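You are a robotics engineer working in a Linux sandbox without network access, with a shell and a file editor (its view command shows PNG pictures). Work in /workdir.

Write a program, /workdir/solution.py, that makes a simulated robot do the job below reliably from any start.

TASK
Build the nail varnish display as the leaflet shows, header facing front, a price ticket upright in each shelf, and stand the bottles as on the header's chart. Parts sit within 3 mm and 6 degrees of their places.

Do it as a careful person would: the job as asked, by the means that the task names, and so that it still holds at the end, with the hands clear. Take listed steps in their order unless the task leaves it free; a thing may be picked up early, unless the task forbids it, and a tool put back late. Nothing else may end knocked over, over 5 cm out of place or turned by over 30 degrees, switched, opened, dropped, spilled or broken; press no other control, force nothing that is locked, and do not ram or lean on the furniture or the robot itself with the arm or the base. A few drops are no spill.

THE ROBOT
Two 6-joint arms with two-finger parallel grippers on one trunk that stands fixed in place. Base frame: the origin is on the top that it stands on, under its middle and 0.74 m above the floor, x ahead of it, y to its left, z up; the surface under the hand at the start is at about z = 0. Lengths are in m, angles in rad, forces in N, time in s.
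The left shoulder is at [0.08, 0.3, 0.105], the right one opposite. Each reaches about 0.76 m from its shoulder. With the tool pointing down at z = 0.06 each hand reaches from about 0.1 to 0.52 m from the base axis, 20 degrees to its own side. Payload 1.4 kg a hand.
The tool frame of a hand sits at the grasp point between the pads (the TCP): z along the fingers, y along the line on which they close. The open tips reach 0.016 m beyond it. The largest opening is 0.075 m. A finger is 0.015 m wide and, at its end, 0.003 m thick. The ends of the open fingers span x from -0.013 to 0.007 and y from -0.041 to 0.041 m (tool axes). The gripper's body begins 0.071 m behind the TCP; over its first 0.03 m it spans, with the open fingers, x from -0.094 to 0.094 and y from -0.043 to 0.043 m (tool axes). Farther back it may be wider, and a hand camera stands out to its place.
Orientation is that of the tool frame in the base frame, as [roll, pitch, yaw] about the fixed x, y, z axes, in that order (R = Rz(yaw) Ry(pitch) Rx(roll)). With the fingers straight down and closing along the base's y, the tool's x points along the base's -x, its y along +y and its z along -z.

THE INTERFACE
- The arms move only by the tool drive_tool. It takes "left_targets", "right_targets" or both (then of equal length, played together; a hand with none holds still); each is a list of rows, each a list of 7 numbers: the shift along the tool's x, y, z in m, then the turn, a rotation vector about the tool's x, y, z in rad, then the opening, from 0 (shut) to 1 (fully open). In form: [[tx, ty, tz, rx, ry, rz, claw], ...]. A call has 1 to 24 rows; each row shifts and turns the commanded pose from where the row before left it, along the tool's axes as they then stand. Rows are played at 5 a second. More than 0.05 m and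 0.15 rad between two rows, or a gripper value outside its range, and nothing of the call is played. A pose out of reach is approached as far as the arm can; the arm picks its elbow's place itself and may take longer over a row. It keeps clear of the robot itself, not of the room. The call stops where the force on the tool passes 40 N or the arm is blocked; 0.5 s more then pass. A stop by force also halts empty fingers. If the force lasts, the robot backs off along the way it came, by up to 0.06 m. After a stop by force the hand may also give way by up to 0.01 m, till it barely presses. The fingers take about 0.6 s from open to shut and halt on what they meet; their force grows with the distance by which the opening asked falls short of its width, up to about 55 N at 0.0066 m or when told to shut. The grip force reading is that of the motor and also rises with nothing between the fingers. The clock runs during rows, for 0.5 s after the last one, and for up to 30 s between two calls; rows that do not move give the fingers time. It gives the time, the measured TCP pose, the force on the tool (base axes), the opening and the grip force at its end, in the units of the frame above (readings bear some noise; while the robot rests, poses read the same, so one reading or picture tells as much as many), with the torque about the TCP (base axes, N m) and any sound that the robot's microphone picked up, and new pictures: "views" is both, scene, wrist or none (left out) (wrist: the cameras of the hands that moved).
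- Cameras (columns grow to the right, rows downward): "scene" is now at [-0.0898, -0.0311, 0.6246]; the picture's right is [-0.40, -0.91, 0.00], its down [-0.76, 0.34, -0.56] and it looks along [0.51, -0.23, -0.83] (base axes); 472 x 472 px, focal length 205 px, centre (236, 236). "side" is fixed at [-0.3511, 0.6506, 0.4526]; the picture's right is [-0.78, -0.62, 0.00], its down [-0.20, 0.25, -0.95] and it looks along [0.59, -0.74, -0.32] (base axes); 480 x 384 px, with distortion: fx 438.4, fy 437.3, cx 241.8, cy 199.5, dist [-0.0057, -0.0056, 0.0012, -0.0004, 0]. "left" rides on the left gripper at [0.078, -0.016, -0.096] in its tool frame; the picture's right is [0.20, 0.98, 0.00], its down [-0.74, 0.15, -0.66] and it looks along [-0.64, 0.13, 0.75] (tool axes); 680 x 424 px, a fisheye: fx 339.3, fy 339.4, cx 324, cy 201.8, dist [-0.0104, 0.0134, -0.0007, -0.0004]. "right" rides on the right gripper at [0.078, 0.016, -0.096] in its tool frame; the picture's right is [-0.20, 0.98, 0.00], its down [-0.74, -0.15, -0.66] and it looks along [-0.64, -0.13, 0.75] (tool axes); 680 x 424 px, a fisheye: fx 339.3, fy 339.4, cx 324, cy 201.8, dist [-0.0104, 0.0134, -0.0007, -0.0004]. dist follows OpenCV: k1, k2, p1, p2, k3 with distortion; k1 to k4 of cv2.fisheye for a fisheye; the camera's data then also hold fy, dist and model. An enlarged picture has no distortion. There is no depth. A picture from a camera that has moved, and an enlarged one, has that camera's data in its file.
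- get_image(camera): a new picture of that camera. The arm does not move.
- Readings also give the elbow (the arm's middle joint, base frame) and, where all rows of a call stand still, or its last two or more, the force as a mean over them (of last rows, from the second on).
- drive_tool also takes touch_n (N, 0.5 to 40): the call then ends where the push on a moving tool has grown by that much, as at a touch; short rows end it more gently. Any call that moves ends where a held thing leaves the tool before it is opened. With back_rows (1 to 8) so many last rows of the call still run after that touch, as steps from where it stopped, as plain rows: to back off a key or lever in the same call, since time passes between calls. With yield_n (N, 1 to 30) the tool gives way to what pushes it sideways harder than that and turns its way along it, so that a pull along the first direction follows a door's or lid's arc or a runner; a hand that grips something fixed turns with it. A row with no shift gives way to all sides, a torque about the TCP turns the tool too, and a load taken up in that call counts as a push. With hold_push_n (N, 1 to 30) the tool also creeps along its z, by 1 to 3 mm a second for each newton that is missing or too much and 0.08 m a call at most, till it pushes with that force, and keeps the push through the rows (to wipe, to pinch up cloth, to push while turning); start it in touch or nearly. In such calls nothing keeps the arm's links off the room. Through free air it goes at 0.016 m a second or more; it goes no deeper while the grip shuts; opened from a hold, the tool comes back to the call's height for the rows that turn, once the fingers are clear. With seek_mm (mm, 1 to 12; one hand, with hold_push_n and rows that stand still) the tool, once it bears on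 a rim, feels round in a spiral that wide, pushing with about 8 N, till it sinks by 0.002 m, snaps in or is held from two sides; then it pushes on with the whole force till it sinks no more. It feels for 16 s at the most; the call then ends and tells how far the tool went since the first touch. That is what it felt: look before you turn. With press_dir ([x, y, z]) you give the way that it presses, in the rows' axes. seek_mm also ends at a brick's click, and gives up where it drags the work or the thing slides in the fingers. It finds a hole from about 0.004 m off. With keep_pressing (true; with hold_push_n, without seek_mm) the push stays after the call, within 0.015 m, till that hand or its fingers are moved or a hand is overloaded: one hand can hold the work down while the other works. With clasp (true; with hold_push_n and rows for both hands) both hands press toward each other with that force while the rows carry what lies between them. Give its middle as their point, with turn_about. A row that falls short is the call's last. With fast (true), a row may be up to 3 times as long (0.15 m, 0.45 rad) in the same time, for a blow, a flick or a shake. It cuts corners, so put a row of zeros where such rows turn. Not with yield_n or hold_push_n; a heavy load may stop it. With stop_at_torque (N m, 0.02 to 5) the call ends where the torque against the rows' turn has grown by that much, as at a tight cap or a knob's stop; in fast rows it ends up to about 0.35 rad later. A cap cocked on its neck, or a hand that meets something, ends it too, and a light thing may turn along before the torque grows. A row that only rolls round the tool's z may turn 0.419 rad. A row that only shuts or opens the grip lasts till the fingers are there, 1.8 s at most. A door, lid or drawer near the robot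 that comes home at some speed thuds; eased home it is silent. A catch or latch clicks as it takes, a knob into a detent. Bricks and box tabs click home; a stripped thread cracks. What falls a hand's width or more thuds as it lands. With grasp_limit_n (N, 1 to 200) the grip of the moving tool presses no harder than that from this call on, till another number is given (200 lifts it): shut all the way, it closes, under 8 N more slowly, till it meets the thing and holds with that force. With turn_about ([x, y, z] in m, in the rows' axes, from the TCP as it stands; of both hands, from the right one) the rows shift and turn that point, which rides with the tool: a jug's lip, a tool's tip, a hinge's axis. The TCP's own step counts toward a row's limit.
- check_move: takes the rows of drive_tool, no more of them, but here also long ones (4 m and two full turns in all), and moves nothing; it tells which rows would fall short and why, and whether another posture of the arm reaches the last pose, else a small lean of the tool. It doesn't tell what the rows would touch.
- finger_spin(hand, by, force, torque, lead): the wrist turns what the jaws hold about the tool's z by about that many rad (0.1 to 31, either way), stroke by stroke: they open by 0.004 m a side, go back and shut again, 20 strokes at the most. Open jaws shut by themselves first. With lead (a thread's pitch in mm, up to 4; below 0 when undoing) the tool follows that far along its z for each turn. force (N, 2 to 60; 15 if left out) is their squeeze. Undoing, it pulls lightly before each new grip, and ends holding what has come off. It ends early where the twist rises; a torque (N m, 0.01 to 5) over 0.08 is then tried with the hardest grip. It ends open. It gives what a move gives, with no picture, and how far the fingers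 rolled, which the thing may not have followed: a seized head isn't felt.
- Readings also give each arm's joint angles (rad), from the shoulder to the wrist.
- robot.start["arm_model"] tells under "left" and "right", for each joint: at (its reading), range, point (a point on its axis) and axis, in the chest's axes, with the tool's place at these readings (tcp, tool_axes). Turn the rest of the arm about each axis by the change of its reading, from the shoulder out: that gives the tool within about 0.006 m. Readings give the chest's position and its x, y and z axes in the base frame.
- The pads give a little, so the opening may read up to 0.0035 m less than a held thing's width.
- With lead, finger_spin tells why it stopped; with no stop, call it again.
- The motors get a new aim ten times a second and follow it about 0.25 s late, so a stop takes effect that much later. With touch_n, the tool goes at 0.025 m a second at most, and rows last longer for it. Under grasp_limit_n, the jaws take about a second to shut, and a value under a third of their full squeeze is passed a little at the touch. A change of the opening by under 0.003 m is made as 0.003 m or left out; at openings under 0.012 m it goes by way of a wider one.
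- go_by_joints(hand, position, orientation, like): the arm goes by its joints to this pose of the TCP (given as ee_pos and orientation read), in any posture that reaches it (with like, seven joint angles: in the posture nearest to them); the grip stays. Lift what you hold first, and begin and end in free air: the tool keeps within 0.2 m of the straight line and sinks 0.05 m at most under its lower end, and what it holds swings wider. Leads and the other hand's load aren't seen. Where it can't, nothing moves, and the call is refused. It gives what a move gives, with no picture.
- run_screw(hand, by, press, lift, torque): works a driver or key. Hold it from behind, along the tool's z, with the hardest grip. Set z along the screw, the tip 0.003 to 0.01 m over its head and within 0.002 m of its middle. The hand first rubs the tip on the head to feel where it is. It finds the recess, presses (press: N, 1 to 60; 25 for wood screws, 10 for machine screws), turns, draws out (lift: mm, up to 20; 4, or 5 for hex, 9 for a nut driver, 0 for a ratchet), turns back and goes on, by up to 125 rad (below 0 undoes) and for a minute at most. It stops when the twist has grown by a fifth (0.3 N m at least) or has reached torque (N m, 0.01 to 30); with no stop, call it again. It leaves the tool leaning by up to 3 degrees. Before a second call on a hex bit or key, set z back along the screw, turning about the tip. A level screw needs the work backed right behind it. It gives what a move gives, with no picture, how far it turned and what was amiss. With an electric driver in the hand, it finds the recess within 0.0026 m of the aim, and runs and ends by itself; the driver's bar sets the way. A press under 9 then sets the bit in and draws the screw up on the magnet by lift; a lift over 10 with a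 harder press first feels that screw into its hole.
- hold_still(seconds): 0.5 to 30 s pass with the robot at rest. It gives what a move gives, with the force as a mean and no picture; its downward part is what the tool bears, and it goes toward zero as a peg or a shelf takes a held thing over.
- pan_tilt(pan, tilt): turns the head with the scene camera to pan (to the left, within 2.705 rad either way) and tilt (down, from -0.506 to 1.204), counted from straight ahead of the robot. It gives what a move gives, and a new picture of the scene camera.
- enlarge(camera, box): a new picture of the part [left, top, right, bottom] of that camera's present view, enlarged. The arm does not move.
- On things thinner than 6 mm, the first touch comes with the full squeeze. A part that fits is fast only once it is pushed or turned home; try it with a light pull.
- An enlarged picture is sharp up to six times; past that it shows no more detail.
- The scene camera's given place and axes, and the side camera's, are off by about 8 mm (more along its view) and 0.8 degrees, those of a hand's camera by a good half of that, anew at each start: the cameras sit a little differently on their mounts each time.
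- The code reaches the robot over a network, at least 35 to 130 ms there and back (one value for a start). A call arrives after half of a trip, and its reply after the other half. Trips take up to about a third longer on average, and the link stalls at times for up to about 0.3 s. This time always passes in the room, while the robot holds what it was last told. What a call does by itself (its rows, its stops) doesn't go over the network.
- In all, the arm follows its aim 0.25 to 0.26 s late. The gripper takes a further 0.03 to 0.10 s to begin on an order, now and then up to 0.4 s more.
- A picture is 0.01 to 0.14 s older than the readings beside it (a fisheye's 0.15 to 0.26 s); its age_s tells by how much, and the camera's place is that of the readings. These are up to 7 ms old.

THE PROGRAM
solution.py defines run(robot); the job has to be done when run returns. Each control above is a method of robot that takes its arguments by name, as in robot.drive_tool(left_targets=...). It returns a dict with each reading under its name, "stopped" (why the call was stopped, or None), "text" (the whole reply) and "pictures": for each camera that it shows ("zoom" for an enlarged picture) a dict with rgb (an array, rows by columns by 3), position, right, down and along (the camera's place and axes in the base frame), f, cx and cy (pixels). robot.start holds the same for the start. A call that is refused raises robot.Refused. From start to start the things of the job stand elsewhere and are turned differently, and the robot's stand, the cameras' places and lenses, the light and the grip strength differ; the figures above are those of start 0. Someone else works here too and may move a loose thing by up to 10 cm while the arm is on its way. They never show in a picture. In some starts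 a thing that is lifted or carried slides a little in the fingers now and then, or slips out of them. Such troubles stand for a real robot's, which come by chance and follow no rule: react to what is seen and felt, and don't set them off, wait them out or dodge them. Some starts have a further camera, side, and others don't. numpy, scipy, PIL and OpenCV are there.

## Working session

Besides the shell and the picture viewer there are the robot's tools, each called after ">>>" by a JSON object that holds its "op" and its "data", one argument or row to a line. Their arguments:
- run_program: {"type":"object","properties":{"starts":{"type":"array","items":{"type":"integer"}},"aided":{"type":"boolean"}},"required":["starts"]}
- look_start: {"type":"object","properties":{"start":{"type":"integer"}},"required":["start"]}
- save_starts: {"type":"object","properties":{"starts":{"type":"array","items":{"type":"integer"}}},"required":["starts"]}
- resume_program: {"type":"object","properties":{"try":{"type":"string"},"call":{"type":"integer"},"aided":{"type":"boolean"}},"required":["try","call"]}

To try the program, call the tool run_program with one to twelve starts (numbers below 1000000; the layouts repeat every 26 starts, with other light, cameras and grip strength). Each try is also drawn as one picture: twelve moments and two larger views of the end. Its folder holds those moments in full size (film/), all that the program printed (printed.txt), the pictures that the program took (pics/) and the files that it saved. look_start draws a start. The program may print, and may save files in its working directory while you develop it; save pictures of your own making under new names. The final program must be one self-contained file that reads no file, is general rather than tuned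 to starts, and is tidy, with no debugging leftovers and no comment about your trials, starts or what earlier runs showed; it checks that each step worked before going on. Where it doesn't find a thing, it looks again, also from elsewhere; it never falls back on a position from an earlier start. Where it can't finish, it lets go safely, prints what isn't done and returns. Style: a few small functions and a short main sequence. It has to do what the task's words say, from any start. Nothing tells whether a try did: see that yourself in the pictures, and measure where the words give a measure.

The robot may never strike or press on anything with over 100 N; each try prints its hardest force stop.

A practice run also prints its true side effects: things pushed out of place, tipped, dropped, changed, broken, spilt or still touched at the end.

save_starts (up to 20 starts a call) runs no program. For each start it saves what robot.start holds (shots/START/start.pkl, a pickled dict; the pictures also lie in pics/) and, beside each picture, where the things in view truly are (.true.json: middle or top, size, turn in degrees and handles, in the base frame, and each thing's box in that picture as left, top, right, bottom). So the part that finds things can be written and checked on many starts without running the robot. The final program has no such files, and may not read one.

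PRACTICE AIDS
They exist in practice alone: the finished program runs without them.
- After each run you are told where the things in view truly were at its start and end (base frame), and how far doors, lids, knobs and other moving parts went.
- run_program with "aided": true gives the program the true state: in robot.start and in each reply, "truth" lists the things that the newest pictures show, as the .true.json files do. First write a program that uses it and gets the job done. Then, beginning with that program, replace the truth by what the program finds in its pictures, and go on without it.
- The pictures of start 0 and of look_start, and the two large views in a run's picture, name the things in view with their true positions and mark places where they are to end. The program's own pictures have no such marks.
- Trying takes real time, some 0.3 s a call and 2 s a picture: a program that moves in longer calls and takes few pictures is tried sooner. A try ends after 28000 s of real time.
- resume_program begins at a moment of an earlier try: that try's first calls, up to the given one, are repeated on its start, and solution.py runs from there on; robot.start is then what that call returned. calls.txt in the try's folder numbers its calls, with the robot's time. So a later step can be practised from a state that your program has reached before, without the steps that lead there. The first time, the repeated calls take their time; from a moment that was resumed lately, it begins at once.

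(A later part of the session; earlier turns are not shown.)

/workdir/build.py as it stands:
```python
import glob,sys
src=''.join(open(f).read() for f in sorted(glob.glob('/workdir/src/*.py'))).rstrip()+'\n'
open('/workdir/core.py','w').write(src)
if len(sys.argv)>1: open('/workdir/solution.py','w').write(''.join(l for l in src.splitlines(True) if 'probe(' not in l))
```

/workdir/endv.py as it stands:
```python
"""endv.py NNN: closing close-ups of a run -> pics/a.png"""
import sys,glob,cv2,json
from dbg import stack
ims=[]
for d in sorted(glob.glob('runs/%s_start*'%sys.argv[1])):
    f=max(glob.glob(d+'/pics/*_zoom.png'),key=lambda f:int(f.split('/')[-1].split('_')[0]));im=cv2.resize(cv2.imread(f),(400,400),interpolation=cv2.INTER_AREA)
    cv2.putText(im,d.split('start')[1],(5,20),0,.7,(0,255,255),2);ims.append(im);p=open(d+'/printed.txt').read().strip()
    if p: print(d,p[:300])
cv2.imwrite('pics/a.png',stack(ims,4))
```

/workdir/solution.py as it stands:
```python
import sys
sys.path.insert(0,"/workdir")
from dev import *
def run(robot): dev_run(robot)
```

>>> {"op": "run_program", "data": {
  "starts": [312,313,315,318,320,322,330,332],
  "aided": true
}}

```text
start 312: the program ran to its end; ended at 1567 s after 1011 calls; force stops 0; side effects: none; picture: runs/050_start312/film.png
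truly, at the start (base frame, m): black display base middle [0.393, -0.201, 0.013], turned -102.0 degrees; purple stepped side middle [0.425, -0.385, 0.062], turned -82.0 degrees; purple stepped side middle [0.433, -0.44, 0.062], turned -82.0 degrees; white shelf bar middle [0.173, 0.124, 0.008], turned -158.0 degrees; white shelf bar middle [0.099, -0.14, 0.008], turned -52.0 degrees; white shelf bar middle [0.401, 0.06, 0.008], turned -76.0 degrees; pink header card middle [0.536, -0.007, 0.074], turned -96.0 degrees; yellow price ticket middle [0.364, -0.518, 0.023], turned -104.0 degrees; yellow price ticket middle [0.413, -0.53, 0.023], turned -104.0 degrees; yellow price ticket middle [0.461, -0.541, 0.023], turned -104.0 degrees; red nail varnish middle [0.176, -0.35, 0.033], turned -105.0 degrees; pink nail varnish middle [0.128, -0.396, 0.033], turned 103.0 degrees; orange nail varnish middle [0.265, -0.487, 0.033], turned -86.0 degrees; yellow nail varnish middle [0.252, -0.281, 0.033], turned -73.0 degrees; green nail varnish middle [0.23, -0.332, 0.033], turned -85.0 degrees; teal nail varnish middle [0.306, -0.561, 0.033], turned -38.0 degrees
truly, at the end (base frame, m): black display base middle [0.393, -0.201, 0.013], turned -102.0 degrees; purple stepped side middle [0.407, -0.132, 0.063], turned -102.0 degrees; purple stepped side middle [0.379, -0.27, 0.063], turned -102.0 degrees; white shelf bar middle [0.429, -0.209, 0.095], turned -102.0 degrees; white shelf bar middle [0.338, -0.19, 0.039], turned -101.0 degrees; white shelf bar middle [0.384, -0.199, 0.067], turned -101.0 degrees; pink header card middle [0.462, -0.215, 0.159], turned -102.0 degrees; yellow price ticket middle [0.322, -0.187, 0.053], turned -101.0 degrees; yellow price ticket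 middle [0.368, -0.197, 0.081], turned 79.0 degrees; yellow price ticket middle [0.414, -0.206, 0.109], turned 78.0 degrees; red nail varnish middle [0.352, -0.152, 0.069], turned -7.0 degrees; pink nail varnish middle [0.344, -0.191, 0.069], turned -113.0 degrees; orange nail varnish middle [0.337, -0.231, 0.069], turned -1.0 degrees; yellow nail varnish middle [0.398, -0.161, 0.097], turned -64.0 degrees; green nail varnish middle [0.39, -0.2, 0.097], turned -128.0 degrees; teal nail varnish middle [0.382, -0.24, 0.097], turned 49.0 degrees

start 313: the program ran to its end; ended at 1466 s after 984 calls; force stops 0; side effects: none; picture: runs/050_start313/film.png
truly, at the start (base frame, m): black display base middle [0.247, -0.011, 0.013], turned 2.0 degrees; purple stepped side middle [0.414, -0.15, 0.062], turned -91.0 degrees; purple stepped side middle [0.413, -0.206, 0.062], turned -91.0 degrees; white shelf bar middle [0.426, -0.009, 0.008], turned 66.0 degrees; white shelf bar middle [0.329, 0.237, 0.008], turned -84.0 degrees; white shelf bar middle [0.413, 0.242, 0.008], turned -91.0 degrees; pink header card middle [0.524, 0.226, 0.074], turned -91.0 degrees; yellow price ticket middle [0.356, -0.356, 0.023], turned -97.0 degrees; yellow price ticket middle [0.406, -0.362, 0.023], turned -97.0 degrees; yellow price ticket middle [0.455, -0.369, 0.023], turned -97.0 degrees; red nail varnish middle [0.301, -0.264, 0.033], turned 61.0 degrees; pink nail varnish middle [0.155, -0.179, 0.033], turned -95.0 degrees; orange nail varnish middle [0.207, -0.377, 0.033], turned -156.0 degrees; yellow nail varnish middle [0.281, -0.151, 0.033], turned -82.0 degrees; green nail varnish middle [0.198, -0.151, 0.033], turned -101.0 degrees; teal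 nail varnish middle [0.186, -0.307, 0.033], turned -103.0 degrees
truly, at the end (base frame, m): black display base middle [0.247, -0.011, 0.013], turned 2.0 degrees; purple stepped side middle [0.317, -0.008, 0.063], turned 2.0 degrees; purple stepped side middle [0.177, -0.013, 0.063], turned 2.0 degrees; white shelf bar middle [0.248, -0.066, 0.039], turned 2.0 degrees; white shelf bar middle [0.246, 0.026, 0.095], turned 2.0 degrees; white shelf bar middle [0.248, -0.02, 0.067], turned 2.0 degrees; pink header card middle [0.245, 0.059, 0.159], turned 2.0 degrees; yellow price ticket middle [0.249, -0.035, 0.081], turned -178.0 degrees; yellow price ticket middle [0.248, -0.082, 0.053], turned -179.0 degrees; yellow price ticket middle [0.247, 0.011, 0.109], turned 2.0 degrees; red nail varnish middle [0.207, -0.062, 0.069], turned -175.0 degrees; pink nail varnish middle [0.249, -0.06, 0.069], turned -13.0 degrees; orange nail varnish middle [0.288, -0.058, 0.069], turned 18.0 degrees; yellow nail varnish middle [0.208, -0.015, 0.097], turned -89.0 degrees; green nail varnish middle [0.247, -0.013, 0.097], turned -29.0 degrees; teal nail varnish middle [0.287, -0.013, 0.097], turned 141.0 degrees

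start 315: the program ran to its end; ended at 1891 s after 1254 calls; force stops 0; side effects: none; picture: runs/050_start315/film.png
truly, at the start (base frame, m): black display base middle [0.373, 0.11, 0.013], turned -89.0 degrees; purple stepped side middle [0.423, -0.054, 0.062], turned -95.0 degrees; purple stepped side middle [0.418, -0.11, 0.062], turned -95.0 degrees; white shelf bar middle [0.188, 0.299, 0.008], turned 101.0 degrees; white shelf bar middle [0.292, 0.339, 0.008], turned -81.0 degrees; white shelf bar middle [0.384, 0.344, 0.008], turned -101.0 degrees; pink header card middle [0.524, 0.29, 0.074], turned -113.0 degrees; yellow price ticket middle [0.402, -0.248, 0.023], turned -51.0 degrees; yellow price ticket middle [0.441, -0.217, 0.023], turned -51.0 degrees; yellow price ticket middle [0.48, -0.185, 0.023], turned -51.0 degrees; red nail varnish middle [0.194, -0.09, 0.033], turned -106.0 degrees; pink nail varnish middle [0.157, -0.028, 0.033], turned 135.0 degrees; orange nail varnish middle [0.254, -0.282, 0.033], turned -112.0 degrees; yellow nail varnish middle [0.193, 0.032, 0.033], turned -105.0 degrees; green nail varnish middle [0.265, -0.02, 0.033], turned -108.0 degrees; teal nail varnish middle [0.196, -0.154, 0.033], turned -100.0 degrees
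truly, at the end (base frame, m): black display base middle [0.286, 0.123, 0.013], turned -93.0 degrees; purple stepped side middle [0.289, 0.192, 0.063], turned -92.0 degrees; purple stepped side middle [0.283, 0.053, 0.063], turned -92.0 degrees; white shelf bar middle [0.23, 0.124, 0.039], turned -92.0 degrees; white shelf bar middle [0.277, 0.123, 0.067], turned -93.0 degrees; white shelf bar middle [0.323, 0.121, 0.095], turned -92.0 degrees; pink header card middle [0.356, 0.119, 0.159], turned -92.0 degrees; yellow price ticket middle [0.261, 0.124, 0.081], turned 87.0 degrees; yellow price ticket middle [0.308, 0.122, 0.109], turned 88.0 degrees; yellow price ticket middle [0.213, 0.125, 0.053], turned 88.0 degrees; red nail varnish middle [0.238, 0.165, 0.069], turned -147.0 degrees; pink nail varnish middle [0.236, 0.124, 0.069], turned 39.0 degrees; orange nail varnish middle [0.234, 0.085, 0.069], turned -42.0 degrees; yellow nail varnish middle [0.285, 0.162, 0.097], turned -126.0 degrees; green nail varnish middle [0.283, 0.123, 0.097], turned 165.0 degrees; teal nail varnish middle [0.281, 0.082, 0.097], turned -160.0 degrees

start 318: the program ran to its end; ended at 1918 s after 1239 calls; force stops 0; side effects: none; picture: runs/050_start318/film.png
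truly, at the start (base frame, m): black display base middle [0.353, -0.012, 0.013], turned 82.0 degrees; purple stepped side middle [0.425, -0.193, 0.062], turned -94.0 degrees; purple stepped side middle [0.421, -0.249, 0.062], turned -94.0 degrees; white shelf bar middle [0.164, 0.066, 0.008], turned 115.0 degrees; white shelf bar middle [0.34, 0.235, 0.008], turned -108.0 degrees; white shelf bar middle [0.629, 0.099, 0.008], turned 104.0 degrees; pink header card middle [0.476, 0.197, 0.074], turned -111.0 degrees; yellow price ticket middle [0.37, -0.336, 0.023], turned -108.0 degrees; yellow price ticket middle [0.417, -0.352, 0.023], turned -108.0 degrees; yellow price ticket middle [0.465, -0.368, 0.023], turned -108.0 degrees; red nail varnish middle [0.292, -0.266, 0.033], turned 167.0 degrees; pink nail varnish middle [0.181, -0.274, 0.033], turned -73.0 degrees; orange nail varnish middle [0.23, -0.368, 0.033], turned -64.0 degrees; yellow nail varnish middle [0.201, -0.106, 0.033], turned -107.0 degrees; green nail varnish middle [0.129, -0.065, 0.033], turned -113.0 degrees; teal nail varnish middle [0.302, -0.331, 0.033], turned -102.0 degrees
truly, at the end (base frame, m): black display base middle [0.337, 0.005, 0.013], turned -114.0 degrees; purple stepped side middle [0.309, -0.058, 0.063], turned -114.0 degrees; purple stepped side middle [0.365, 0.07, 0.063], turned -114.0 degrees; white shelf bar middle [0.286, 0.028, 0.039], turned -114.0 degrees; white shelf bar middle [0.328, 0.009, 0.067], turned -114.0 degrees; white shelf bar middle [0.37, -0.009, 0.095], turned -114.0 degrees; pink header card middle [0.4, -0.022, 0.159], turned -114.0 degrees; yellow price ticket middle [0.314, 0.016, 0.081], turned -114.0 degrees; yellow price ticket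 middle [0.356, -0.003, 0.109], turned -114.0 degrees; yellow price ticket middle [0.272, 0.034, 0.053], turned -113.0 degrees; red nail varnish middle [0.307, 0.063, 0.069], turned -136.0 degrees; pink nail varnish middle [0.292, 0.026, 0.069], turned 40.0 degrees; orange nail varnish middle [0.276, -0.012, 0.069], turned 9.0 degrees; yellow nail varnish middle [0.35, 0.044, 0.097], turned -95.0 degrees; green nail varnish middle [0.333, 0.007, 0.097], turned 123.0 degrees; teal nail varnish middle [0.318, -0.03, 0.097], turned -128.0 degrees

start 320: the program ran to its end; ended at 1559 s after 1039 calls; force stops 0; side effects: none; picture: runs/050_start320/film.png
truly, at the start (base frame, m): black display base middle [0.33, -0.307, 0.013], turned -83.0 degrees; purple stepped side middle [0.439, -0.472, 0.062], turned -97.0 degrees; purple stepped side middle [0.432, -0.528, 0.062], turned -97.0 degrees; white shelf bar middle [0.126, -0.109, 0.008], turned 35.0 degrees; white shelf bar middle [0.299, -0.049, 0.008], turned -102.0 degrees; white shelf bar middle [0.392, -0.043, 0.008], turned -98.0 degrees; pink header card middle [0.544, -0.166, 0.074], turned -78.0 degrees; yellow price ticket middle [0.382, -0.636, 0.023], turned -87.0 degrees; yellow price ticket middle [0.432, -0.633, 0.023], turned -87.0 degrees; yellow price ticket middle [0.482, -0.63, 0.023], turned -87.0 degrees; red nail varnish middle [0.296, -0.559, 0.033], turned -88.0 degrees; pink nail varnish middle [0.173, -0.564, 0.033], turned -106.0 degrees; orange nail varnish middle [0.278, -0.731, 0.033], turned -75.0 degrees; yellow nail varnish middle [0.311, -0.448, 0.033], turned -110.0 degrees; green nail varnish middle [0.186, -0.382, 0.033], turned -76.0 degrees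; teal nail varnish middle [0.334, -0.61, 0.033], turned -82.0 degrees
truly, at the end (base frame, m): black display base middle [0.33, -0.307, 0.013], turned -83.0 degrees; purple stepped side middle [0.321, -0.238, 0.063], turned -83.0 degrees; purple stepped side middle [0.339, -0.377, 0.063], turned -83.0 degrees; white shelf bar middle [0.275, -0.315, 0.039], turned -83.0 degrees; white shelf bar middle [0.321, -0.309, 0.067], turned -82.0 degrees; white shelf bar middle [0.367, -0.302, 0.095], turned -83.0 degrees; pink header card middle [0.399, -0.299, 0.159], turned -83.0 degrees; yellow price ticket middle [0.351, -0.304, 0.109], turned -83.0 degrees; yellow price ticket middle [0.306, -0.312, 0.081], turned -82.0 degrees; yellow price ticket middle [0.259, -0.318, 0.053], turned -83.0 degrees; red nail varnish middle [0.277, -0.275, 0.069], turned -88.0 degrees; pink nail varnish middle [0.282, -0.315, 0.069], turned -36.0 degrees; orange nail varnish middle [0.287, -0.353, 0.069], turned 9.0 degrees; yellow nail varnish middle [0.322, -0.269, 0.097], turned -132.0 degrees; green nail varnish middle [0.327, -0.309, 0.097], turned 12.0 degrees; teal nail varnish middle [0.333, -0.349, 0.097], turned -22.0 degrees

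start 322: the program ran to its end; ended at 1505 s after 1022 calls; force stops 0; side effects: none; picture: runs/050_start322/film.png
truly, at the start (base frame, m): black display base middle [0.379, 0.096, 0.013], turned -99.0 degrees; purple stepped side middle [0.409, -0.086, 0.062], turned -87.0 degrees; purple stepped side middle [0.411, -0.142, 0.062], turned -87.0 degrees; white shelf bar middle [0.211, 0.105, 0.008], turned -102.0 degrees; white shelf bar middle [0.288, 0.311, 0.008], turned -81.0 degrees; white shelf bar middle [0.409, 0.358, 0.008], turned -89.0 degrees; pink header card middle [0.536, 0.292, 0.074], turned -90.0 degrees; yellow price ticket middle [0.405, -0.21, 0.023], turned -123.0 degrees; yellow price ticket middle [0.446, -0.237, 0.023], turned -123.0 degrees; yellow price ticket middle [0.488, -0.265, 0.023], turned -123.0 degrees; red nail varnish middle [0.196, -0.037, 0.033], turned -97.0 degrees; pink nail varnish middle [0.191, -0.123, 0.033], turned -92.0 degrees; orange nail varnish middle [0.323, -0.341, 0.033], turned -126.0 degrees; yellow nail varnish middle [0.298, -0.068, 0.033], turned -85.0 degrees; green nail varnish middle [0.242, -0.02, 0.033], turned -92.0 degrees; teal nail varnish middle [0.307, -0.197, 0.033], turned 64.0 degrees
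truly, at the end (base frame, m): black display base middle [0.379, 0.096, 0.013], turned -99.0 degrees; purple stepped side middle [0.39, 0.165, 0.063], turned -99.0 degrees; purple stepped side middle [0.368, 0.027, 0.063], turned -99.0 degrees; white shelf bar middle [0.324, 0.104, 0.039], turned -99.0 degrees; white shelf bar middle [0.415, 0.09, 0.095], turned -99.0 degrees; white shelf bar middle [0.37, 0.098, 0.067], turned -99.0 degrees; pink header card middle [0.448, 0.085, 0.159], turned -99.0 degrees; yellow price ticket middle [0.308, 0.106, 0.053], turned -99.0 degrees; yellow price ticket middle [0.399, 0.092, 0.109], turned -99.0 degrees; yellow price ticket middle [0.356, 0.101, 0.081], turned -99.0 degrees; red nail varnish middle [0.337, 0.143, 0.069], turned -23.0 degrees; pink nail varnish middle [0.33, 0.102, 0.069], turned -34.0 degrees; orange nail varnish middle [0.324, 0.064, 0.069], turned -36.0 degrees; yellow nail varnish middle [0.383, 0.137, 0.097], turned -55.0 degrees; green nail varnish middle [0.377, 0.097, 0.097], turned -22.0 degrees; teal nail varnish middle [0.37, 0.058, 0.097], turned 155.0 degrees

start 330: the program ran to its end; ended at 1496 s after 1003 calls; force stops 0; side effects: none; picture: runs/050_start330/film.png
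truly, at the start (base frame, m): black display base middle [0.387, 0.064, 0.013], turned -2.0 degrees; purple stepped side middle [0.412, -0.076, 0.062], turned -91.0 degrees; purple stepped side middle [0.411, -0.132, 0.062], turned -91.0 degrees; white shelf bar middle [0.228, 0.24, 0.008], turned 106.0 degrees; white shelf bar middle [0.349, 0.276, 0.008], turned -104.0 degrees; white shelf bar middle [0.62, 0.269, 0.008], turned 51.0 degrees; pink header card middle [0.488, 0.357, 0.074], turned -98.0 degrees; yellow price ticket middle [0.357, -0.23, 0.023], turned -92.0 degrees; yellow price ticket middle [0.407, -0.232, 0.023], turned -92.0 degrees; yellow price ticket middle [0.457, -0.233, 0.023], turned -92.0 degrees; red nail varnish middle [0.296, -0.159, 0.033], turned -88.0 degrees; pink nail varnish middle [0.178, -0.06, 0.033], turned -52.0 degrees; orange nail varnish middle [0.114, -0.166, 0.033], turned -93.0 degrees; yellow nail varnish middle [0.297, -0.058, 0.033], turned -80.0 degrees; green nail varnish middle [0.175, 0.008, 0.033], turned 34.0 degrees; teal nail varnish middle [0.206, -0.176, 0.033], turned -93.0 degrees
truly, at the end (base frame, m): black display base middle [0.387, 0.064, 0.013], turned -2.0 degrees; purple stepped side middle [0.456, 0.062, 0.063], turned -3.0 degrees; purple stepped side middle [0.317, 0.068, 0.063], turned -3.0 degrees; white shelf bar middle [0.383, 0.01, 0.039], turned -2.0 degrees; white shelf bar middle [0.389, 0.101, 0.095], turned -2.0 degrees; white shelf bar middle [0.386, 0.055, 0.067], turned -2.0 degrees; pink header card middle [0.39, 0.134, 0.159], turned -3.0 degrees; yellow price ticket middle [0.389, 0.086, 0.109], turned -2.0 degrees; yellow price ticket middle [0.383, -0.006, 0.053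], turned 178.0 degrees; yellow price ticket middle [0.387, 0.04, 0.081], turned 178.0 degrees; red nail varnish middle [0.344, 0.018, 0.069], turned -6.0 degrees; pink nail varnish middle [0.383, 0.016, 0.069], turned -69.0 degrees; orange nail varnish middle [0.423, 0.015, 0.069], turned 141.0 degrees; yellow nail varnish middle [0.347, 0.064, 0.097], turned -86.0 degrees; green nail varnish middle [0.387, 0.062, 0.097], turned 33.0 degrees; teal nail varnish middle [0.427, 0.06, 0.097], turned -92.0 degrees

start 332: the program ran to its end; ended at 1918 s after 1216 calls; force stops 0; side effects: none; picture: runs/050_start332/film.png
truly, at the start (base frame, m): black display base middle [0.415, -0.204, 0.013], turned -7.0 degrees; purple stepped side middle [0.445, -0.391, 0.062], turned -89.0 degrees; purple stepped side middle [0.446, -0.447, 0.062], turned -89.0 degrees; white shelf bar middle [0.12, -0.08, 0.008], turned 111.0 degrees; white shelf bar middle [0.396, 0.046, 0.008], turned -91.0 degrees; white shelf bar middle [0.243, 0.023, 0.008], turned 86.0 degrees; pink header card middle [0.524, 0.028, 0.074], turned -115.0 degrees; yellow price ticket middle [0.377, -0.555, 0.023], turned -91.0 degrees; yellow price ticket middle [0.427, -0.556, 0.023], turned -91.0 degrees; yellow price ticket middle [0.477, -0.557, 0.023], turned -91.0 degrees; red nail varnish middle [0.313, -0.469, 0.033], turned -107.0 degrees; pink nail varnish middle [0.171, -0.359, 0.033], turned -54.0 degrees; orange nail varnish middle [0.33, -0.613, 0.033], turned -113.0 degrees; yellow nail varnish middle [0.277, -0.228, 0.033], turned 164.0 degrees; green nail varnish middle [0.262, -0.284, 0.033], turned -75.0 degrees; teal nail varnish middle [0.33, -0.521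, 0.033], turned -96.0 degrees
truly, at the end (base frame, m): black display base middle [0.404, -0.198, 0.013], turned -112.0 degrees; purple stepped side middle [0.431, -0.133, 0.063], turned -112.0 degrees; purple stepped side middle [0.378, -0.263, 0.063], turned -112.0 degrees; white shelf bar middle [0.438, -0.212, 0.095], turned -112.0 degrees; white shelf bar middle [0.353, -0.177, 0.039], turned -112.0 degrees; white shelf bar middle [0.395, -0.195, 0.067], turned -112.0 degrees; pink header card middle [0.469, -0.223, 0.159], turned -112.0 degrees; yellow price ticket middle [0.423, -0.205, 0.109], turned 68.0 degrees; yellow price ticket middle [0.381, -0.19, 0.081], turned 68.0 degrees; yellow price ticket middle [0.338, -0.172, 0.053], turned -112.0 degrees; red nail varnish middle [0.375, -0.142, 0.069], turned -141.0 degrees; pink nail varnish middle [0.359, -0.18, 0.069], turned -9.0 degrees; orange nail varnish middle [0.345, -0.216, 0.069], turned -35.0 degrees; yellow nail varnish middle [0.417, -0.16, 0.097], turned 156.0 degrees; green nail varnish middle [0.401, -0.198, 0.097], turned -61.0 degrees; teal nail varnish middle [0.387, -0.234, 0.097], turned -38.0 degrees
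```

```bash
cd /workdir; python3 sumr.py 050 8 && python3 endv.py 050
```

```text
== 312 (L0) real 1799 sim 1567 si:9,9 sh:7,7,12 he:11 ti:7,7,7 bo:16,12,16,16,16,7,7,7,7
== 313 (L1) real 1621 sim 1466 si:14,9 sh:7,12,30 he:33 ti:7,7,7 bo:7,7,7,7,7,7,16,7,12
== 315 (L3) real 2410 sim 1891 bo:56,16,7,7,7,7,41,7,46!,7,16 sh:7,7,7,7 si:9,9 he:11 ti:7,12,12
     c127 aside-bottle
     c214 aside-shelf
     c256 aside-base
     c280 T next_move side cannot be brought to its place
     c285 T grab side is not where it was
== 318 (L6) real 2328 sim 1918 sh:7,12,7,7,7 si:14,14 he:11 ti:17,27,7,7 bo:12,16,25,16,16,7,7,7,16
     c138 aside-shelf
     c180 aside-base
     c403 aside-shelf
     c518 T grab fingers missed header
== 320 (L8) real 1769 sim 1559 si:9,9 sh:7,12,7 he:11 ti:12,27,17 bo:7,7,7,16,7,7,7,7,7
     c522 T grab ticket is not where it was
== 322 (L10) real 1629 sim 1504 si:18,9 sh:7,7,7 he:11 ti:22,7,17 bo:7,7,7,7,7,7,7,7,16
     c379 T grab fingers missed header
== 330 (L18) real 1711 sim 1496 si:9,9 sh:12,7,7 he:11 ti:7,17,7 bo:7,16,16,16,16,7,7,25,7
== 332 (L20) real 2205 sim 1917 bo:12,34,7,7,7,16,7,7,7,7 si:14,9 sh:7,7,7,7,7,7,12 he:11 ti:12,17,7
     c131 aside-bottle
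     c176 aside-base
     c417 T carry shelf has not reached its place
     c455 T carry shelf has not reached its place
     c493 T carry shelf has not reached its place
     c493 aside-shelf
```

View /workdir/pics/a.png

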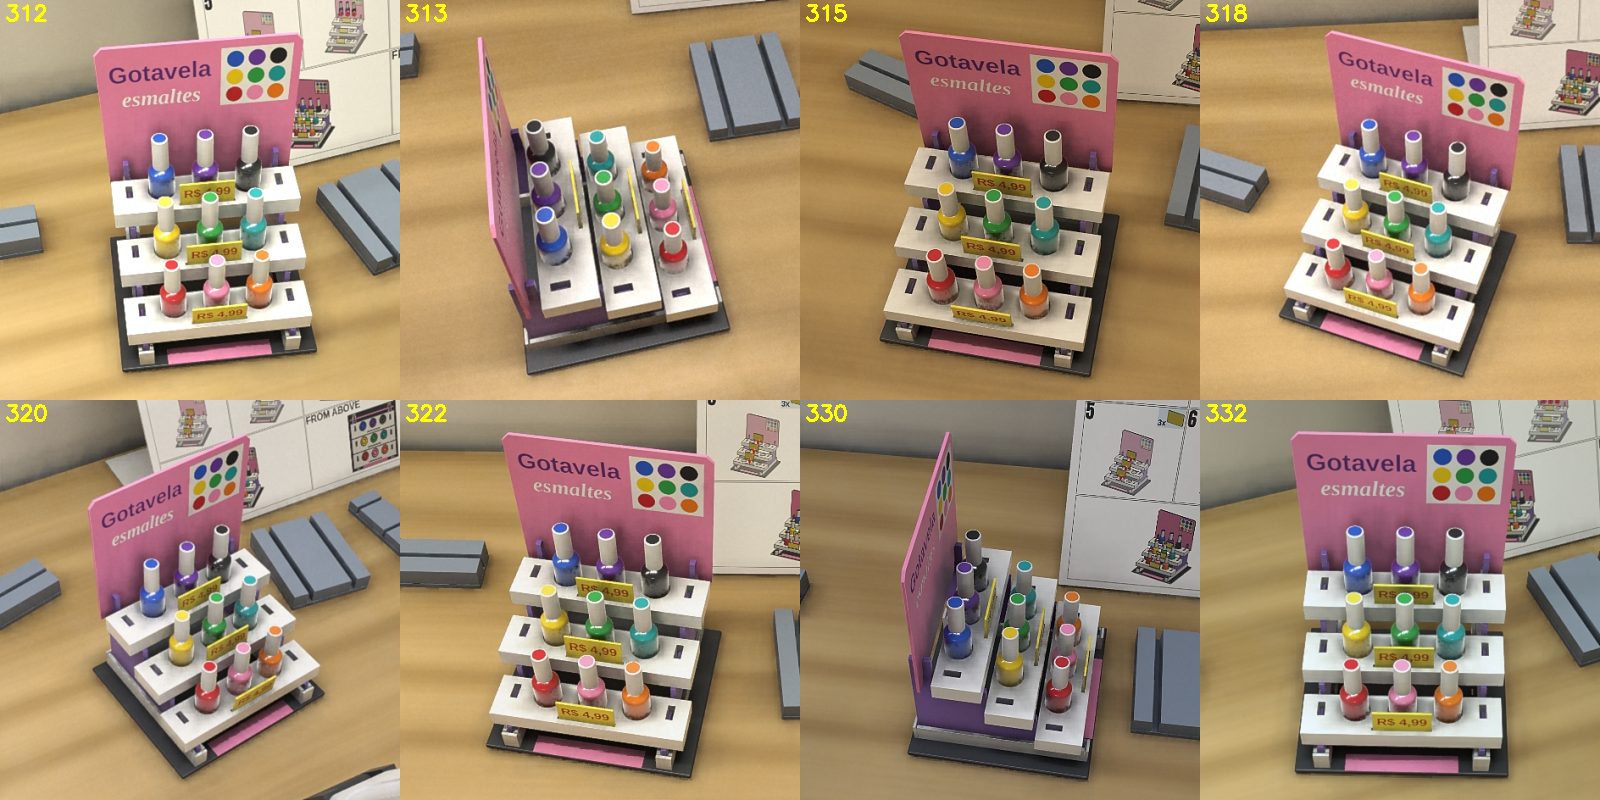

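```bash
cd /workdir && sed -i '/probe(/d' src/7_skills.py && python3 build.py x && cmp core.py solution.py && python3 -c "import solution" && grep -n "open(\|pickle\|import \|print(" solution.py && cp solution.py final_v1.py
```

```text
7:import copy
8:import re
9:from contextlib import suppress
11:import cv2
12:import numpy as np
13:from scipy import ndimage
14:from scipy.linalg import block_diag
15:from scipy.optimize import least_squares, linear_sum_assignment
16:from scipy.spatial.transform import Rotation
2003:        print('Stopped:', trouble)
2006:        print('Not done:', ', '.join(f'{kind} {number + 1}' for kind, number in world.empty_seats()))
```

>>> {"op": "run_program", "data": {
  "starts": [500,501,502,503,504,505,506,507],
  "aided": false
}}

```text
start 500: the program ran to its end; ended at 2000 s after 1257 calls; force stops 0; side effects: none; picture: runs/051_start500/film.png
truly, at the start (base frame, m): black display base middle [0.353, -0.012, 0.013], turned 82.0 degrees; purple stepped side middle [0.425, -0.193, 0.062], turned -94.0 degrees; purple stepped side middle [0.421, -0.249, 0.062], turned -94.0 degrees; white shelf bar middle [0.164, 0.066, 0.008], turned 115.0 degrees; white shelf bar middle [0.34, 0.235, 0.008], turned -108.0 degrees; white shelf bar middle [0.629, 0.099, 0.008], turned 104.0 degrees; pink header card middle [0.476, 0.197, 0.074], turned -111.0 degrees; yellow price ticket middle [0.37, -0.336, 0.023], turned -108.0 degrees; yellow price ticket middle [0.417, -0.352, 0.023], turned -108.0 degrees; yellow price ticket middle [0.465, -0.368, 0.023], turned -108.0 degrees; red nail varnish middle [0.292, -0.266, 0.033], turned 167.0 degrees; pink nail varnish middle [0.181, -0.274, 0.033], turned -73.0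 degrees; orange nail varnish middle [0.23, -0.368, 0.033], turned -64.0 degrees; yellow nail varnish middle [0.201, -0.106, 0.033], turned -107.0 degrees; green nail varnish middle [0.129, -0.065, 0.033], turned -113.0 degrees; teal nail varnish middle [0.302, -0.331, 0.033], turned -102.0 degrees
truly, at the end (base frame, m): black display base middle [0.328, 0.012, 0.013], turned -107.0 degrees; purple stepped side middle [0.307, -0.055, 0.063], turned -107.0 degrees; purple stepped side middle [0.348, 0.079, 0.063], turned -107.0 degrees; white shelf bar middle [0.319, 0.015, 0.067], turned -107.0 degrees; white shelf bar middle [0.274, 0.028, 0.039], turned -106.0 degrees; white shelf bar middle [0.363, 0.001, 0.095], turned -107.0 degrees; pink header card middle [0.397, -0.008, 0.159], turned -107.0 degrees; yellow price ticket middle [0.304, 0.021, 0.081], turned -107.0 degrees; yellow price ticket middle [0.259, 0.032, 0.053], turned -107.0 degrees; yellow price ticket middle [0.347, 0.005, 0.109], turned -107.0 degrees; red nail varnish middle [0.291, 0.066, 0.069], turned -160.0 degrees; pink nail varnish middle [0.281, 0.026, 0.069], turned 30.0 degrees; orange nail varnish middle [0.269, -0.013, 0.069], turned 14.0 degrees; yellow nail varnish middle [0.337, 0.052, 0.097], turned -120.0 degrees; green nail varnish middle [0.325, 0.014, 0.097], turned 123.0 degrees; teal nail varnish middle [0.314, -0.024, 0.097], turned -123.0 degrees

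start 501: the program ran to its end; ended at 1935 s after 1258 calls; force stops 0; side effects: none; picture: runs/051_start501/film.png
truly, at the start (base frame, m): black display base middle [0.379, -0.126, 0.013], turned -88.0 degrees; purple stepped side middle [0.427, -0.267, 0.062], turned -90.0 degrees; purple stepped side middle [0.426, -0.323, 0.062], turned -90.0 degrees; white shelf bar middle [0.122, -0.117, 0.008], turned -43.0 degrees; white shelf bar middle [0.169, 0.12, 0.008], turned -172.0 degrees; white shelf bar middle [0.382, 0.127, 0.008], turned 118.0 degrees; pink header card middle [0.528, -0.005, 0.074], turned -92.0 degrees; yellow price ticket middle [0.349, -0.44, 0.023], turned -106.0 degrees; yellow price ticket middle [0.397, -0.453, 0.023], turned -106.0 degrees; yellow price ticket middle [0.446, -0.467, 0.023], turned -106.0 degrees; red nail varnish middle [0.182, -0.34, 0.033], turned -86.0 degrees; pink nail varnish middle [0.313, -0.357, 0.033], turned -64.0 degrees; orange nail varnish middle [0.181, -0.426, 0.033], turned -54.0 degrees; yellow nail varnish middle [0.238, -0.197, 0.033], turned -85.0 degrees; green nail varnish middle [0.271, -0.255, 0.033], turned -97.0 degrees; teal nail varnish middle [0.298, -0.423, 0.033], turned -174.0 degrees
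truly, at the end (base frame, m): black display base middle [0.379, -0.126, 0.013], turned -88.0 degrees; purple stepped side middle [0.376, -0.056, 0.063], turned -87.0 degrees; purple stepped side middle [0.382, -0.196, 0.063], turned -87.0 degrees; white shelf bar middle [0.369, -0.126, 0.067], turned -87.0 degrees; white shelf bar middle [0.323, -0.128, 0.039], turned -87.0 degrees; white shelf bar middle [0.415, -0.125, 0.095], turned -88.0 degrees; pink header card middle [0.448, -0.123, 0.159], turned -88.0 degrees; yellow price ticket middle [0.353, -0.127, 0.081], turned -87.0 degrees; yellow price ticket middle [0.4, -0.126, 0.109], turned 92.0 degrees; yellow price ticket middle [0.307, -0.128, 0.053], turned -87.0 degrees; red nail varnish middle [0.327, -0.088, 0.069], turned 25.0 degrees; pink nail varnish middle [0.329, -0.127, 0.069], turned -6.0 degrees; orange nail varnish middle [0.332, -0.167, 0.069], turned 50.0 degrees; yellow nail varnish middle [0.374, -0.086, 0.097], turned -24.0 degrees; green nail varnish middle [0.375, -0.126, 0.097], turned -137.0 degrees; teal nail varnish middle [0.378, -0.166, 0.097], turned -155.0 degrees

start 502: the program ran to its end; ended at 1505 s after 1070 calls; force stops 0; side effects: none; picture: runs/051_start502/film.png
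truly, at the start (base frame, m): black display base middle [0.33, -0.307, 0.013], turned -83.0 degrees; purple stepped side middle [0.439, -0.472, 0.062], turned -97.0 degrees; purple stepped side middle [0.432, -0.528, 0.062], turned -97.0 degrees; white shelf bar middle [0.126, -0.109, 0.008], turned 35.0 degrees; white shelf bar middle [0.299, -0.049, 0.008], turned -102.0 degrees; white shelf bar middle [0.392, -0.043, 0.008], turned -98.0 degrees; pink header card middle [0.544, -0.166, 0.074], turned -78.0 degrees; yellow price ticket middle [0.382, -0.636, 0.023], turned -87.0 degrees; yellow price ticket middle [0.432, -0.633, 0.023], turned -87.0 degrees; yellow price ticket middle [0.482, -0.63, 0.023], turned -87.0 degrees; red nail varnish middle [0.296, -0.559, 0.033], turned -88.0 degrees; pink nail varnish middle [0.173, -0.564, 0.033], turned -106.0 degrees; orange nail varnish middle [0.278, -0.731, 0.033], turned -75.0 degrees; yellow nail varnish middle [0.311, -0.448, 0.033], turned -110.0 degrees; green nail varnish middle [0.186, -0.382, 0.033], turned -76.0 degrees; teal nail varnish middle [0.334, -0.61, 0.033], turned -82.0 degrees
truly, at the end (base frame, m): black display base middle [0.33, -0.307, 0.013], turned -83.0 degrees; purple stepped side middle [0.321, -0.238, 0.063], turned -83.0 degrees; purple stepped side middle [0.339, -0.377, 0.063], turned -83.0 degrees; white shelf bar middle [0.275, -0.314, 0.039], turned -83.0 degrees; white shelf bar middle [0.321, -0.309, 0.067], turned -83.0 degrees; white shelf bar middle [0.367, -0.303, 0.095], turned -83.0 degrees; pink header card middle [0.4, -0.299, 0.159], turned -83.0 degrees; yellow price ticket middle [0.351, -0.306, 0.109], turned -83.0 degrees; yellow price ticket middle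 [0.305, -0.312, 0.081], turned -83.0 degrees; yellow price ticket middle [0.259, -0.316, 0.053], turned -83.0 degrees; red nail varnish middle [0.277, -0.275, 0.069], turned -88.0 degrees; pink nail varnish middle [0.282, -0.314, 0.069], turned -36.0 degrees; orange nail varnish middle [0.287, -0.353, 0.069], turned 9.0 degrees; yellow nail varnish middle [0.323, -0.269, 0.097], turned -133.0 degrees; green nail varnish middle [0.328, -0.309, 0.097], turned 12.0 degrees; teal nail varnish middle [0.333, -0.349, 0.097], turned -22.0 degrees

start 503: the program ran to its end; ended at 1760 s after 1170 calls; force stops 0; side effects: none; picture: runs/051_start503/film.png
truly, at the start (base frame, m): black display base middle [0.338, -0.215, 0.013], turned -91.0 degrees; purple stepped side middle [0.417, -0.374, 0.062], turned -77.0 degrees; purple stepped side middle [0.429, -0.429, 0.062], turned -77.0 degrees; white shelf bar middle [0.144, -0.075, 0.008], turned 20.0 degrees; white shelf bar middle [0.204, 0.072, 0.008], turned 180.0 degrees; white shelf bar middle [0.365, 0.03, 0.008], turned -84.0 degrees; pink header card middle [0.482, -0.04, 0.074], turned -109.0 degrees; yellow price ticket middle [0.377, -0.555, 0.023], turned -102.0 degrees; yellow price ticket middle [0.426, -0.565, 0.023], turned -102.0 degrees; yellow price ticket middle [0.475, -0.576, 0.023], turned -102.0 degrees; red nail varnish middle [0.312, -0.47, 0.033], turned -93.0 degrees; pink nail varnish middle [0.188, -0.493, 0.033], turned -60.0 degrees; orange nail varnish middle [0.277, -0.619, 0.033], turned -119.0 degrees; yellow nail varnish middle [0.293, -0.349, 0.033], turned -106.0 degrees; green nail varnish middle [0.184, -0.275, 0.033], turned -48.0 degrees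; teal nail varnish middle [0.314, -0.572, 0.033], turned -80.0 degrees
truly, at the end (base frame, m): black display base middle [0.338, -0.215, 0.013], turned -91.0 degrees; purple stepped side middle [0.34, -0.144, 0.063], turned -91.0 degrees; purple stepped side middle [0.337, -0.284, 0.063], turned -91.0 degrees; white shelf bar middle [0.375, -0.216, 0.095], turned -91.0 degrees; white shelf bar middle [0.283, -0.214, 0.039], turned -91.0 degrees; white shelf bar middle [0.329, -0.215, 0.067], turned -91.0 degrees; pink header card middle [0.407, -0.216, 0.159], turned -91.0 degrees; yellow price ticket middle [0.359, -0.215, 0.109], turned -91.0 degrees; yellow price ticket middle [0.267, -0.213, 0.053], turned 89.0 degrees; yellow price ticket middle [0.314, -0.214, 0.081], turned 89.0 degrees; red nail varnish middle [0.29, -0.175, 0.069], turned -32.0 degrees; pink nail varnish middle [0.289, -0.215, 0.069], turned 13.0 degrees; orange nail varnish middle [0.289, -0.254, 0.069], turned -63.0 degrees; yellow nail varnish middle [0.336, -0.175, 0.097], turned -157.0 degrees; green nail varnish middle [0.335, -0.214, 0.097], turned -97.0 degrees; teal nail varnish middle [0.335, -0.255, 0.097], turned -28.0 degrees

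start 504: the program ran to its end; ended at 913 s after 591 calls; force stops 0; side effects: none; picture: runs/051_start504/film.png
truly, at the start (base frame, m): black display base middle [0.379, 0.096, 0.013], turned -99.0 degrees; purple stepped side middle [0.409, -0.086, 0.062], turned -87.0 degrees; purple stepped side middle [0.411, -0.142, 0.062], turned -87.0 degrees; white shelf bar middle [0.211, 0.105, 0.008], turned -102.0 degrees; white shelf bar middle [0.288, 0.311, 0.008], turned -81.0 degrees; white shelf bar middle [0.409, 0.358, 0.008], turned -89.0 degrees; pink header card middle [0.536, 0.292, 0.074], turned -90.0 degrees; yellow price ticket middle [0.405, -0.21, 0.023], turned -123.0 degrees; yellow price ticket middle [0.446, -0.237, 0.023], turned -123.0 degrees; yellow price ticket middle [0.488, -0.265, 0.023], turned -123.0 degrees; red nail varnish middle [0.196, -0.037, 0.033], turned -97.0 degrees; pink nail varnish middle [0.191, -0.123, 0.033], turned -92.0 degrees; orange nail varnish middle [0.323, -0.341, 0.033], turned -126.0 degrees; yellow nail varnish middle [0.298, -0.068, 0.033], turned -85.0 degrees; green nail varnish middle [0.242, -0.02, 0.033], turned -92.0 degrees; teal nail varnish middle [0.307, -0.197, 0.033], turned 64.0 degrees
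truly, at the end (base frame, m): black display base middle [0.379, 0.096, 0.013], turned -99.0 degrees; purple stepped side middle [0.389, 0.165, 0.063], turned -99.0 degrees; purple stepped side middle [0.368, 0.027, 0.063], turned -99.0 degrees; white shelf bar middle [0.368, 0.097, 0.067], turned -99.0 degrees; white shelf bar middle [0.324, 0.104, 0.039], turned -99.0 degrees; white shelf bar middle [0.413, 0.09, 0.095], turned -99.0 degrees; pink header card middle [0.528, 0.291, 0.073], turned -93.0 degrees; yellow price ticket middle [0.405, -0.21, 0.023], turned -123.0 degrees; yellow price ticket middle [0.446, -0.237, 0.023], turned -123.0 degrees; yellow price ticket middle [0.488, -0.265, 0.023], turned -123.0 degrees; red nail varnish middle [0.196, -0.037, 0.033], turned -97.0 degrees; pink nail varnish middle [0.191, -0.123, 0.033], turned -92.0 degrees; orange nail varnish middle [0.323, -0.341, 0.033], turned -126.0 degrees; yellow nail varnish middle [0.298, -0.068, 0.033], turned -85.0 degrees; green nail varnish middle [0.242, -0.02, 0.033], turned -92.0 degrees; teal nail varnish middle [0.307, -0.197, 0.033], turned 64.0 degrees
Stopped: the header is not where it was
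Not done: header 1, ticket 1, ticket 2, ticket 3, bottle 1, bottle 2, bottle 3, bottle 4, bottle 5, bottle 6, bottle 7, bottle 8, bottle 9

start 505: the program ran to its end; ended at 1703 s after 1105 calls; force stops 0; side effects: none; picture: runs/051_start505/film.png
truly, at the start (base frame, m): black display base middle [0.403, -0.223, 0.013], turned -88.0 degrees; purple stepped side middle [0.427, -0.372, 0.062], turned -90.0 degrees; purple stepped side middle [0.427, -0.428, 0.062], turned -90.0 degrees; white shelf bar middle [0.175, -0.132, 0.008], turned -111.0 degrees; white shelf bar middle [0.132, 0.056, 0.008], turned 131.0 degrees; white shelf bar middle [0.376, 0.024, 0.008], turned 55.0 degrees; pink header card middle [0.566, 0.015, 0.074], turned -60.0 degrees; yellow price ticket middle [0.402, -0.562, 0.023], turned -76.0 degrees; yellow price ticket middle [0.45, -0.55, 0.023], turned -76.0 degrees; yellow price ticket middle [0.499, -0.538, 0.023], turned -76.0 degrees; red nail varnish middle [0.282, -0.471, 0.033], turned -86.0 degrees; pink nail varnish middle [0.136, -0.358, 0.033], turned -74.0 degrees; orange nail varnish middle [0.164, -0.57, 0.033], turned -24.0 degrees; yellow nail varnish middle [0.226, -0.277, 0.033], turned -62.0 degrees; green nail varnish middle [0.267, -0.339, 0.033], turned -127.0 degrees; teal nail varnish middle [0.318, -0.522, 0.033], turned 62.0 degrees
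truly, at the end (base frame, m): black display base middle [0.403, -0.223, 0.013], turned -89.0 degrees; purple stepped side middle [0.402, -0.153, 0.063], turned -88.0 degrees; purple stepped side middle [0.405, -0.293, 0.063], turned -88.0 degrees; white shelf bar middle [0.348, -0.224, 0.039], turned -88.0 degrees; white shelf bar middle [0.44, -0.222, 0.095], turned -89.0 degrees; white shelf bar middle [0.394, -0.223, 0.067], turned -88.0 degrees; pink header card middle [0.473, -0.221, 0.159], turned -89.0 degrees; yellow price ticket middle [0.333, -0.225, 0.053], turned 92.0 degrees; yellow price ticket middle [0.379, -0.224, 0.081], turned 91.0 degrees; yellow price ticket middle [0.425, -0.222, 0.109], turned 91.0 degrees; red nail varnish middle [0.353, -0.184, 0.069], turned -109.0 degrees; pink nail varnish middle [0.354, -0.223, 0.069], turned -167.0 degrees; orange nail varnish middle [0.356, -0.264, 0.069], turned 58.0 degrees; yellow nail varnish middle [0.4, -0.183, 0.097], turned -128.0 degrees; green nail varnish middle [0.401, -0.224, 0.097], turned -71.0 degrees; teal nail varnish middle [0.402, -0.262, 0.097], turned 114.0 degrees

start 506: the program ran to its end; ended at 1695 s after 1100 calls; force stops 0; side effects: none; picture: runs/051_start506/film.png
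truly, at the start (base frame, m): black display base middle [0.385, 0.1, 0.013], turned -13.0 degrees; purple stepped side middle [0.418, -0.086, 0.062], turned -79.0 degrees; purple stepped side middle [0.429, -0.141, 0.062], turned -79.0 degrees; white shelf bar middle [0.156, 0.09, 0.008], turned -111.0 degrees; white shelf bar middle [0.199, 0.383, 0.008], turned 159.0 degrees; white shelf bar middle [0.402, 0.354, 0.008], turned -88.0 degrees; pink header card middle [0.582, 0.251, 0.074], turned -52.0 degrees; yellow price ticket middle [0.39, -0.277, 0.023], turned -62.0 degrees; yellow price ticket middle [0.434, -0.254, 0.023], turned -62.0 degrees; yellow price ticket middle [0.478, -0.231, 0.023], turned -62.0 degrees; red nail varnish middle [0.302, -0.156, 0.033], turned -100.0 degrees; pink nail varnish middle [0.14, -0.059, 0.033], turned -122.0 degrees; orange nail varnish middle [0.156, -0.217, 0.033], turned -63.0 degrees; yellow nail varnish middle [0.321, -0.037, 0.033], turned -78.0 degrees; green nail varnish middle [0.244, -0.04, 0.033], turned -82.0 degrees; teal nail varnish middle [0.317, -0.243, 0.033], turned -112.0 degrees
truly, at the end (base frame, m): black display base middle [0.385, 0.1, 0.013], turned -13.0 degrees; purple stepped side middle [0.453, 0.084, 0.063], turned -13.0 degrees; purple stepped side middle [0.316, 0.116, 0.063], turned -13.0 degrees; white shelf bar middle [0.371, 0.046, 0.039], turned -13.0 degrees; white shelf bar middle [0.394, 0.136, 0.095], turned -13.0 degrees; white shelf bar middle [0.383, 0.091, 0.067], turned -13.0 degrees; pink header card middle [0.4, 0.168, 0.159], turned -13.0 degrees; yellow price ticket middle [0.367, 0.03, 0.053], turned -13.0 degrees; yellow price ticket middle [0.38, 0.075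, 0.081], turned -13.0 degrees; yellow price ticket middle [0.391, 0.12, 0.109], turned -13.0 degrees; red nail varnish middle [0.335, 0.061, 0.069], turned -31.0 degrees; pink nail varnish middle [0.373, 0.052, 0.069], turned -165.0 degrees; orange nail varnish middle [0.412, 0.042, 0.069], turned 13.0 degrees; yellow nail varnish middle [0.346, 0.106, 0.097], turned -41.0 degrees; green nail varnish middle [0.384, 0.096, 0.097], turned -103.0 degrees; teal nail varnish middle [0.424, 0.088, 0.097], turned -93.0 degrees

start 507: the program ran to its end; ended at 1662 s after 1085 calls; force stops 0; side effects: none; picture: runs/051_start507/film.png
truly, at the start (base frame, m): black display base middle [0.35, -0.099, 0.013], turned -90.0 degrees; purple stepped side middle [0.432, -0.247, 0.062], turned -83.0 degrees; purple stepped side middle [0.439, -0.302, 0.062], turned -83.0 degrees; white shelf bar middle [0.235, 0.107, 0.008], turned -6.0 degrees; white shelf bar middle [0.158, -0.068, 0.008], turned -65.0 degrees; white shelf bar middle [0.595, -0.027, 0.008], turned -139.0 degrees; pink header card middle [0.452, 0.16, 0.074], turned -104.0 degrees; yellow price ticket middle [0.38, -0.446, 0.023], turned -70.0 degrees; yellow price ticket middle [0.427, -0.429, 0.023], turned -70.0 degrees; yellow price ticket middle [0.474, -0.412, 0.023], turned -70.0 degrees; red nail varnish middle [0.325, -0.365, 0.033], turned -84.0 degrees; pink nail varnish middle [0.182, -0.336, 0.033], turned -86.0 degrees; orange nail varnish middle [0.137, -0.467, 0.033], turned -103.0 degrees; yellow nail varnish middle [0.192, -0.203, 0.033], turned -66.0 degrees; green nail varnish middle [0.247, -0.228, 0.033], turned -110.0 degrees; teal nail varnish middle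 [0.311, -0.43, 0.033], turned -97.0 degrees
truly, at the end (base frame, m): black display base middle [0.35, -0.099, 0.013], turned -90.0 degrees; purple stepped side middle [0.35, -0.169, 0.063], turned -90.0 degrees; purple stepped side middle [0.35, -0.029, 0.063], turned -89.0 degrees; white shelf bar middle [0.387, -0.098, 0.095], turned -90.0 degrees; white shelf bar middle [0.293, -0.1, 0.039], turned -90.0 degrees; white shelf bar middle [0.341, -0.099, 0.067], turned -90.0 degrees; pink header card middle [0.417, -0.098, 0.159], turned -90.0 degrees; yellow price ticket middle [0.373, -0.098, 0.109], turned 90.0 degrees; yellow price ticket middle [0.325, -0.098, 0.081], turned 90.0 degrees; yellow price ticket middle [0.279, -0.099, 0.053], turned 90.0 degrees; red nail varnish middle [0.3, -0.059, 0.069], turned -28.0 degrees; pink nail varnish middle [0.3, -0.099, 0.069], turned -21.0 degrees; orange nail varnish middle [0.299, -0.139, 0.069], turned 36.0 degrees; yellow nail varnish middle [0.347, -0.059, 0.097], turned -62.0 degrees; green nail varnish middle [0.347, -0.099, 0.097], turned -93.0 degrees; teal nail varnish middle [0.348, -0.138, 0.097], turned -81.0 degrees
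```

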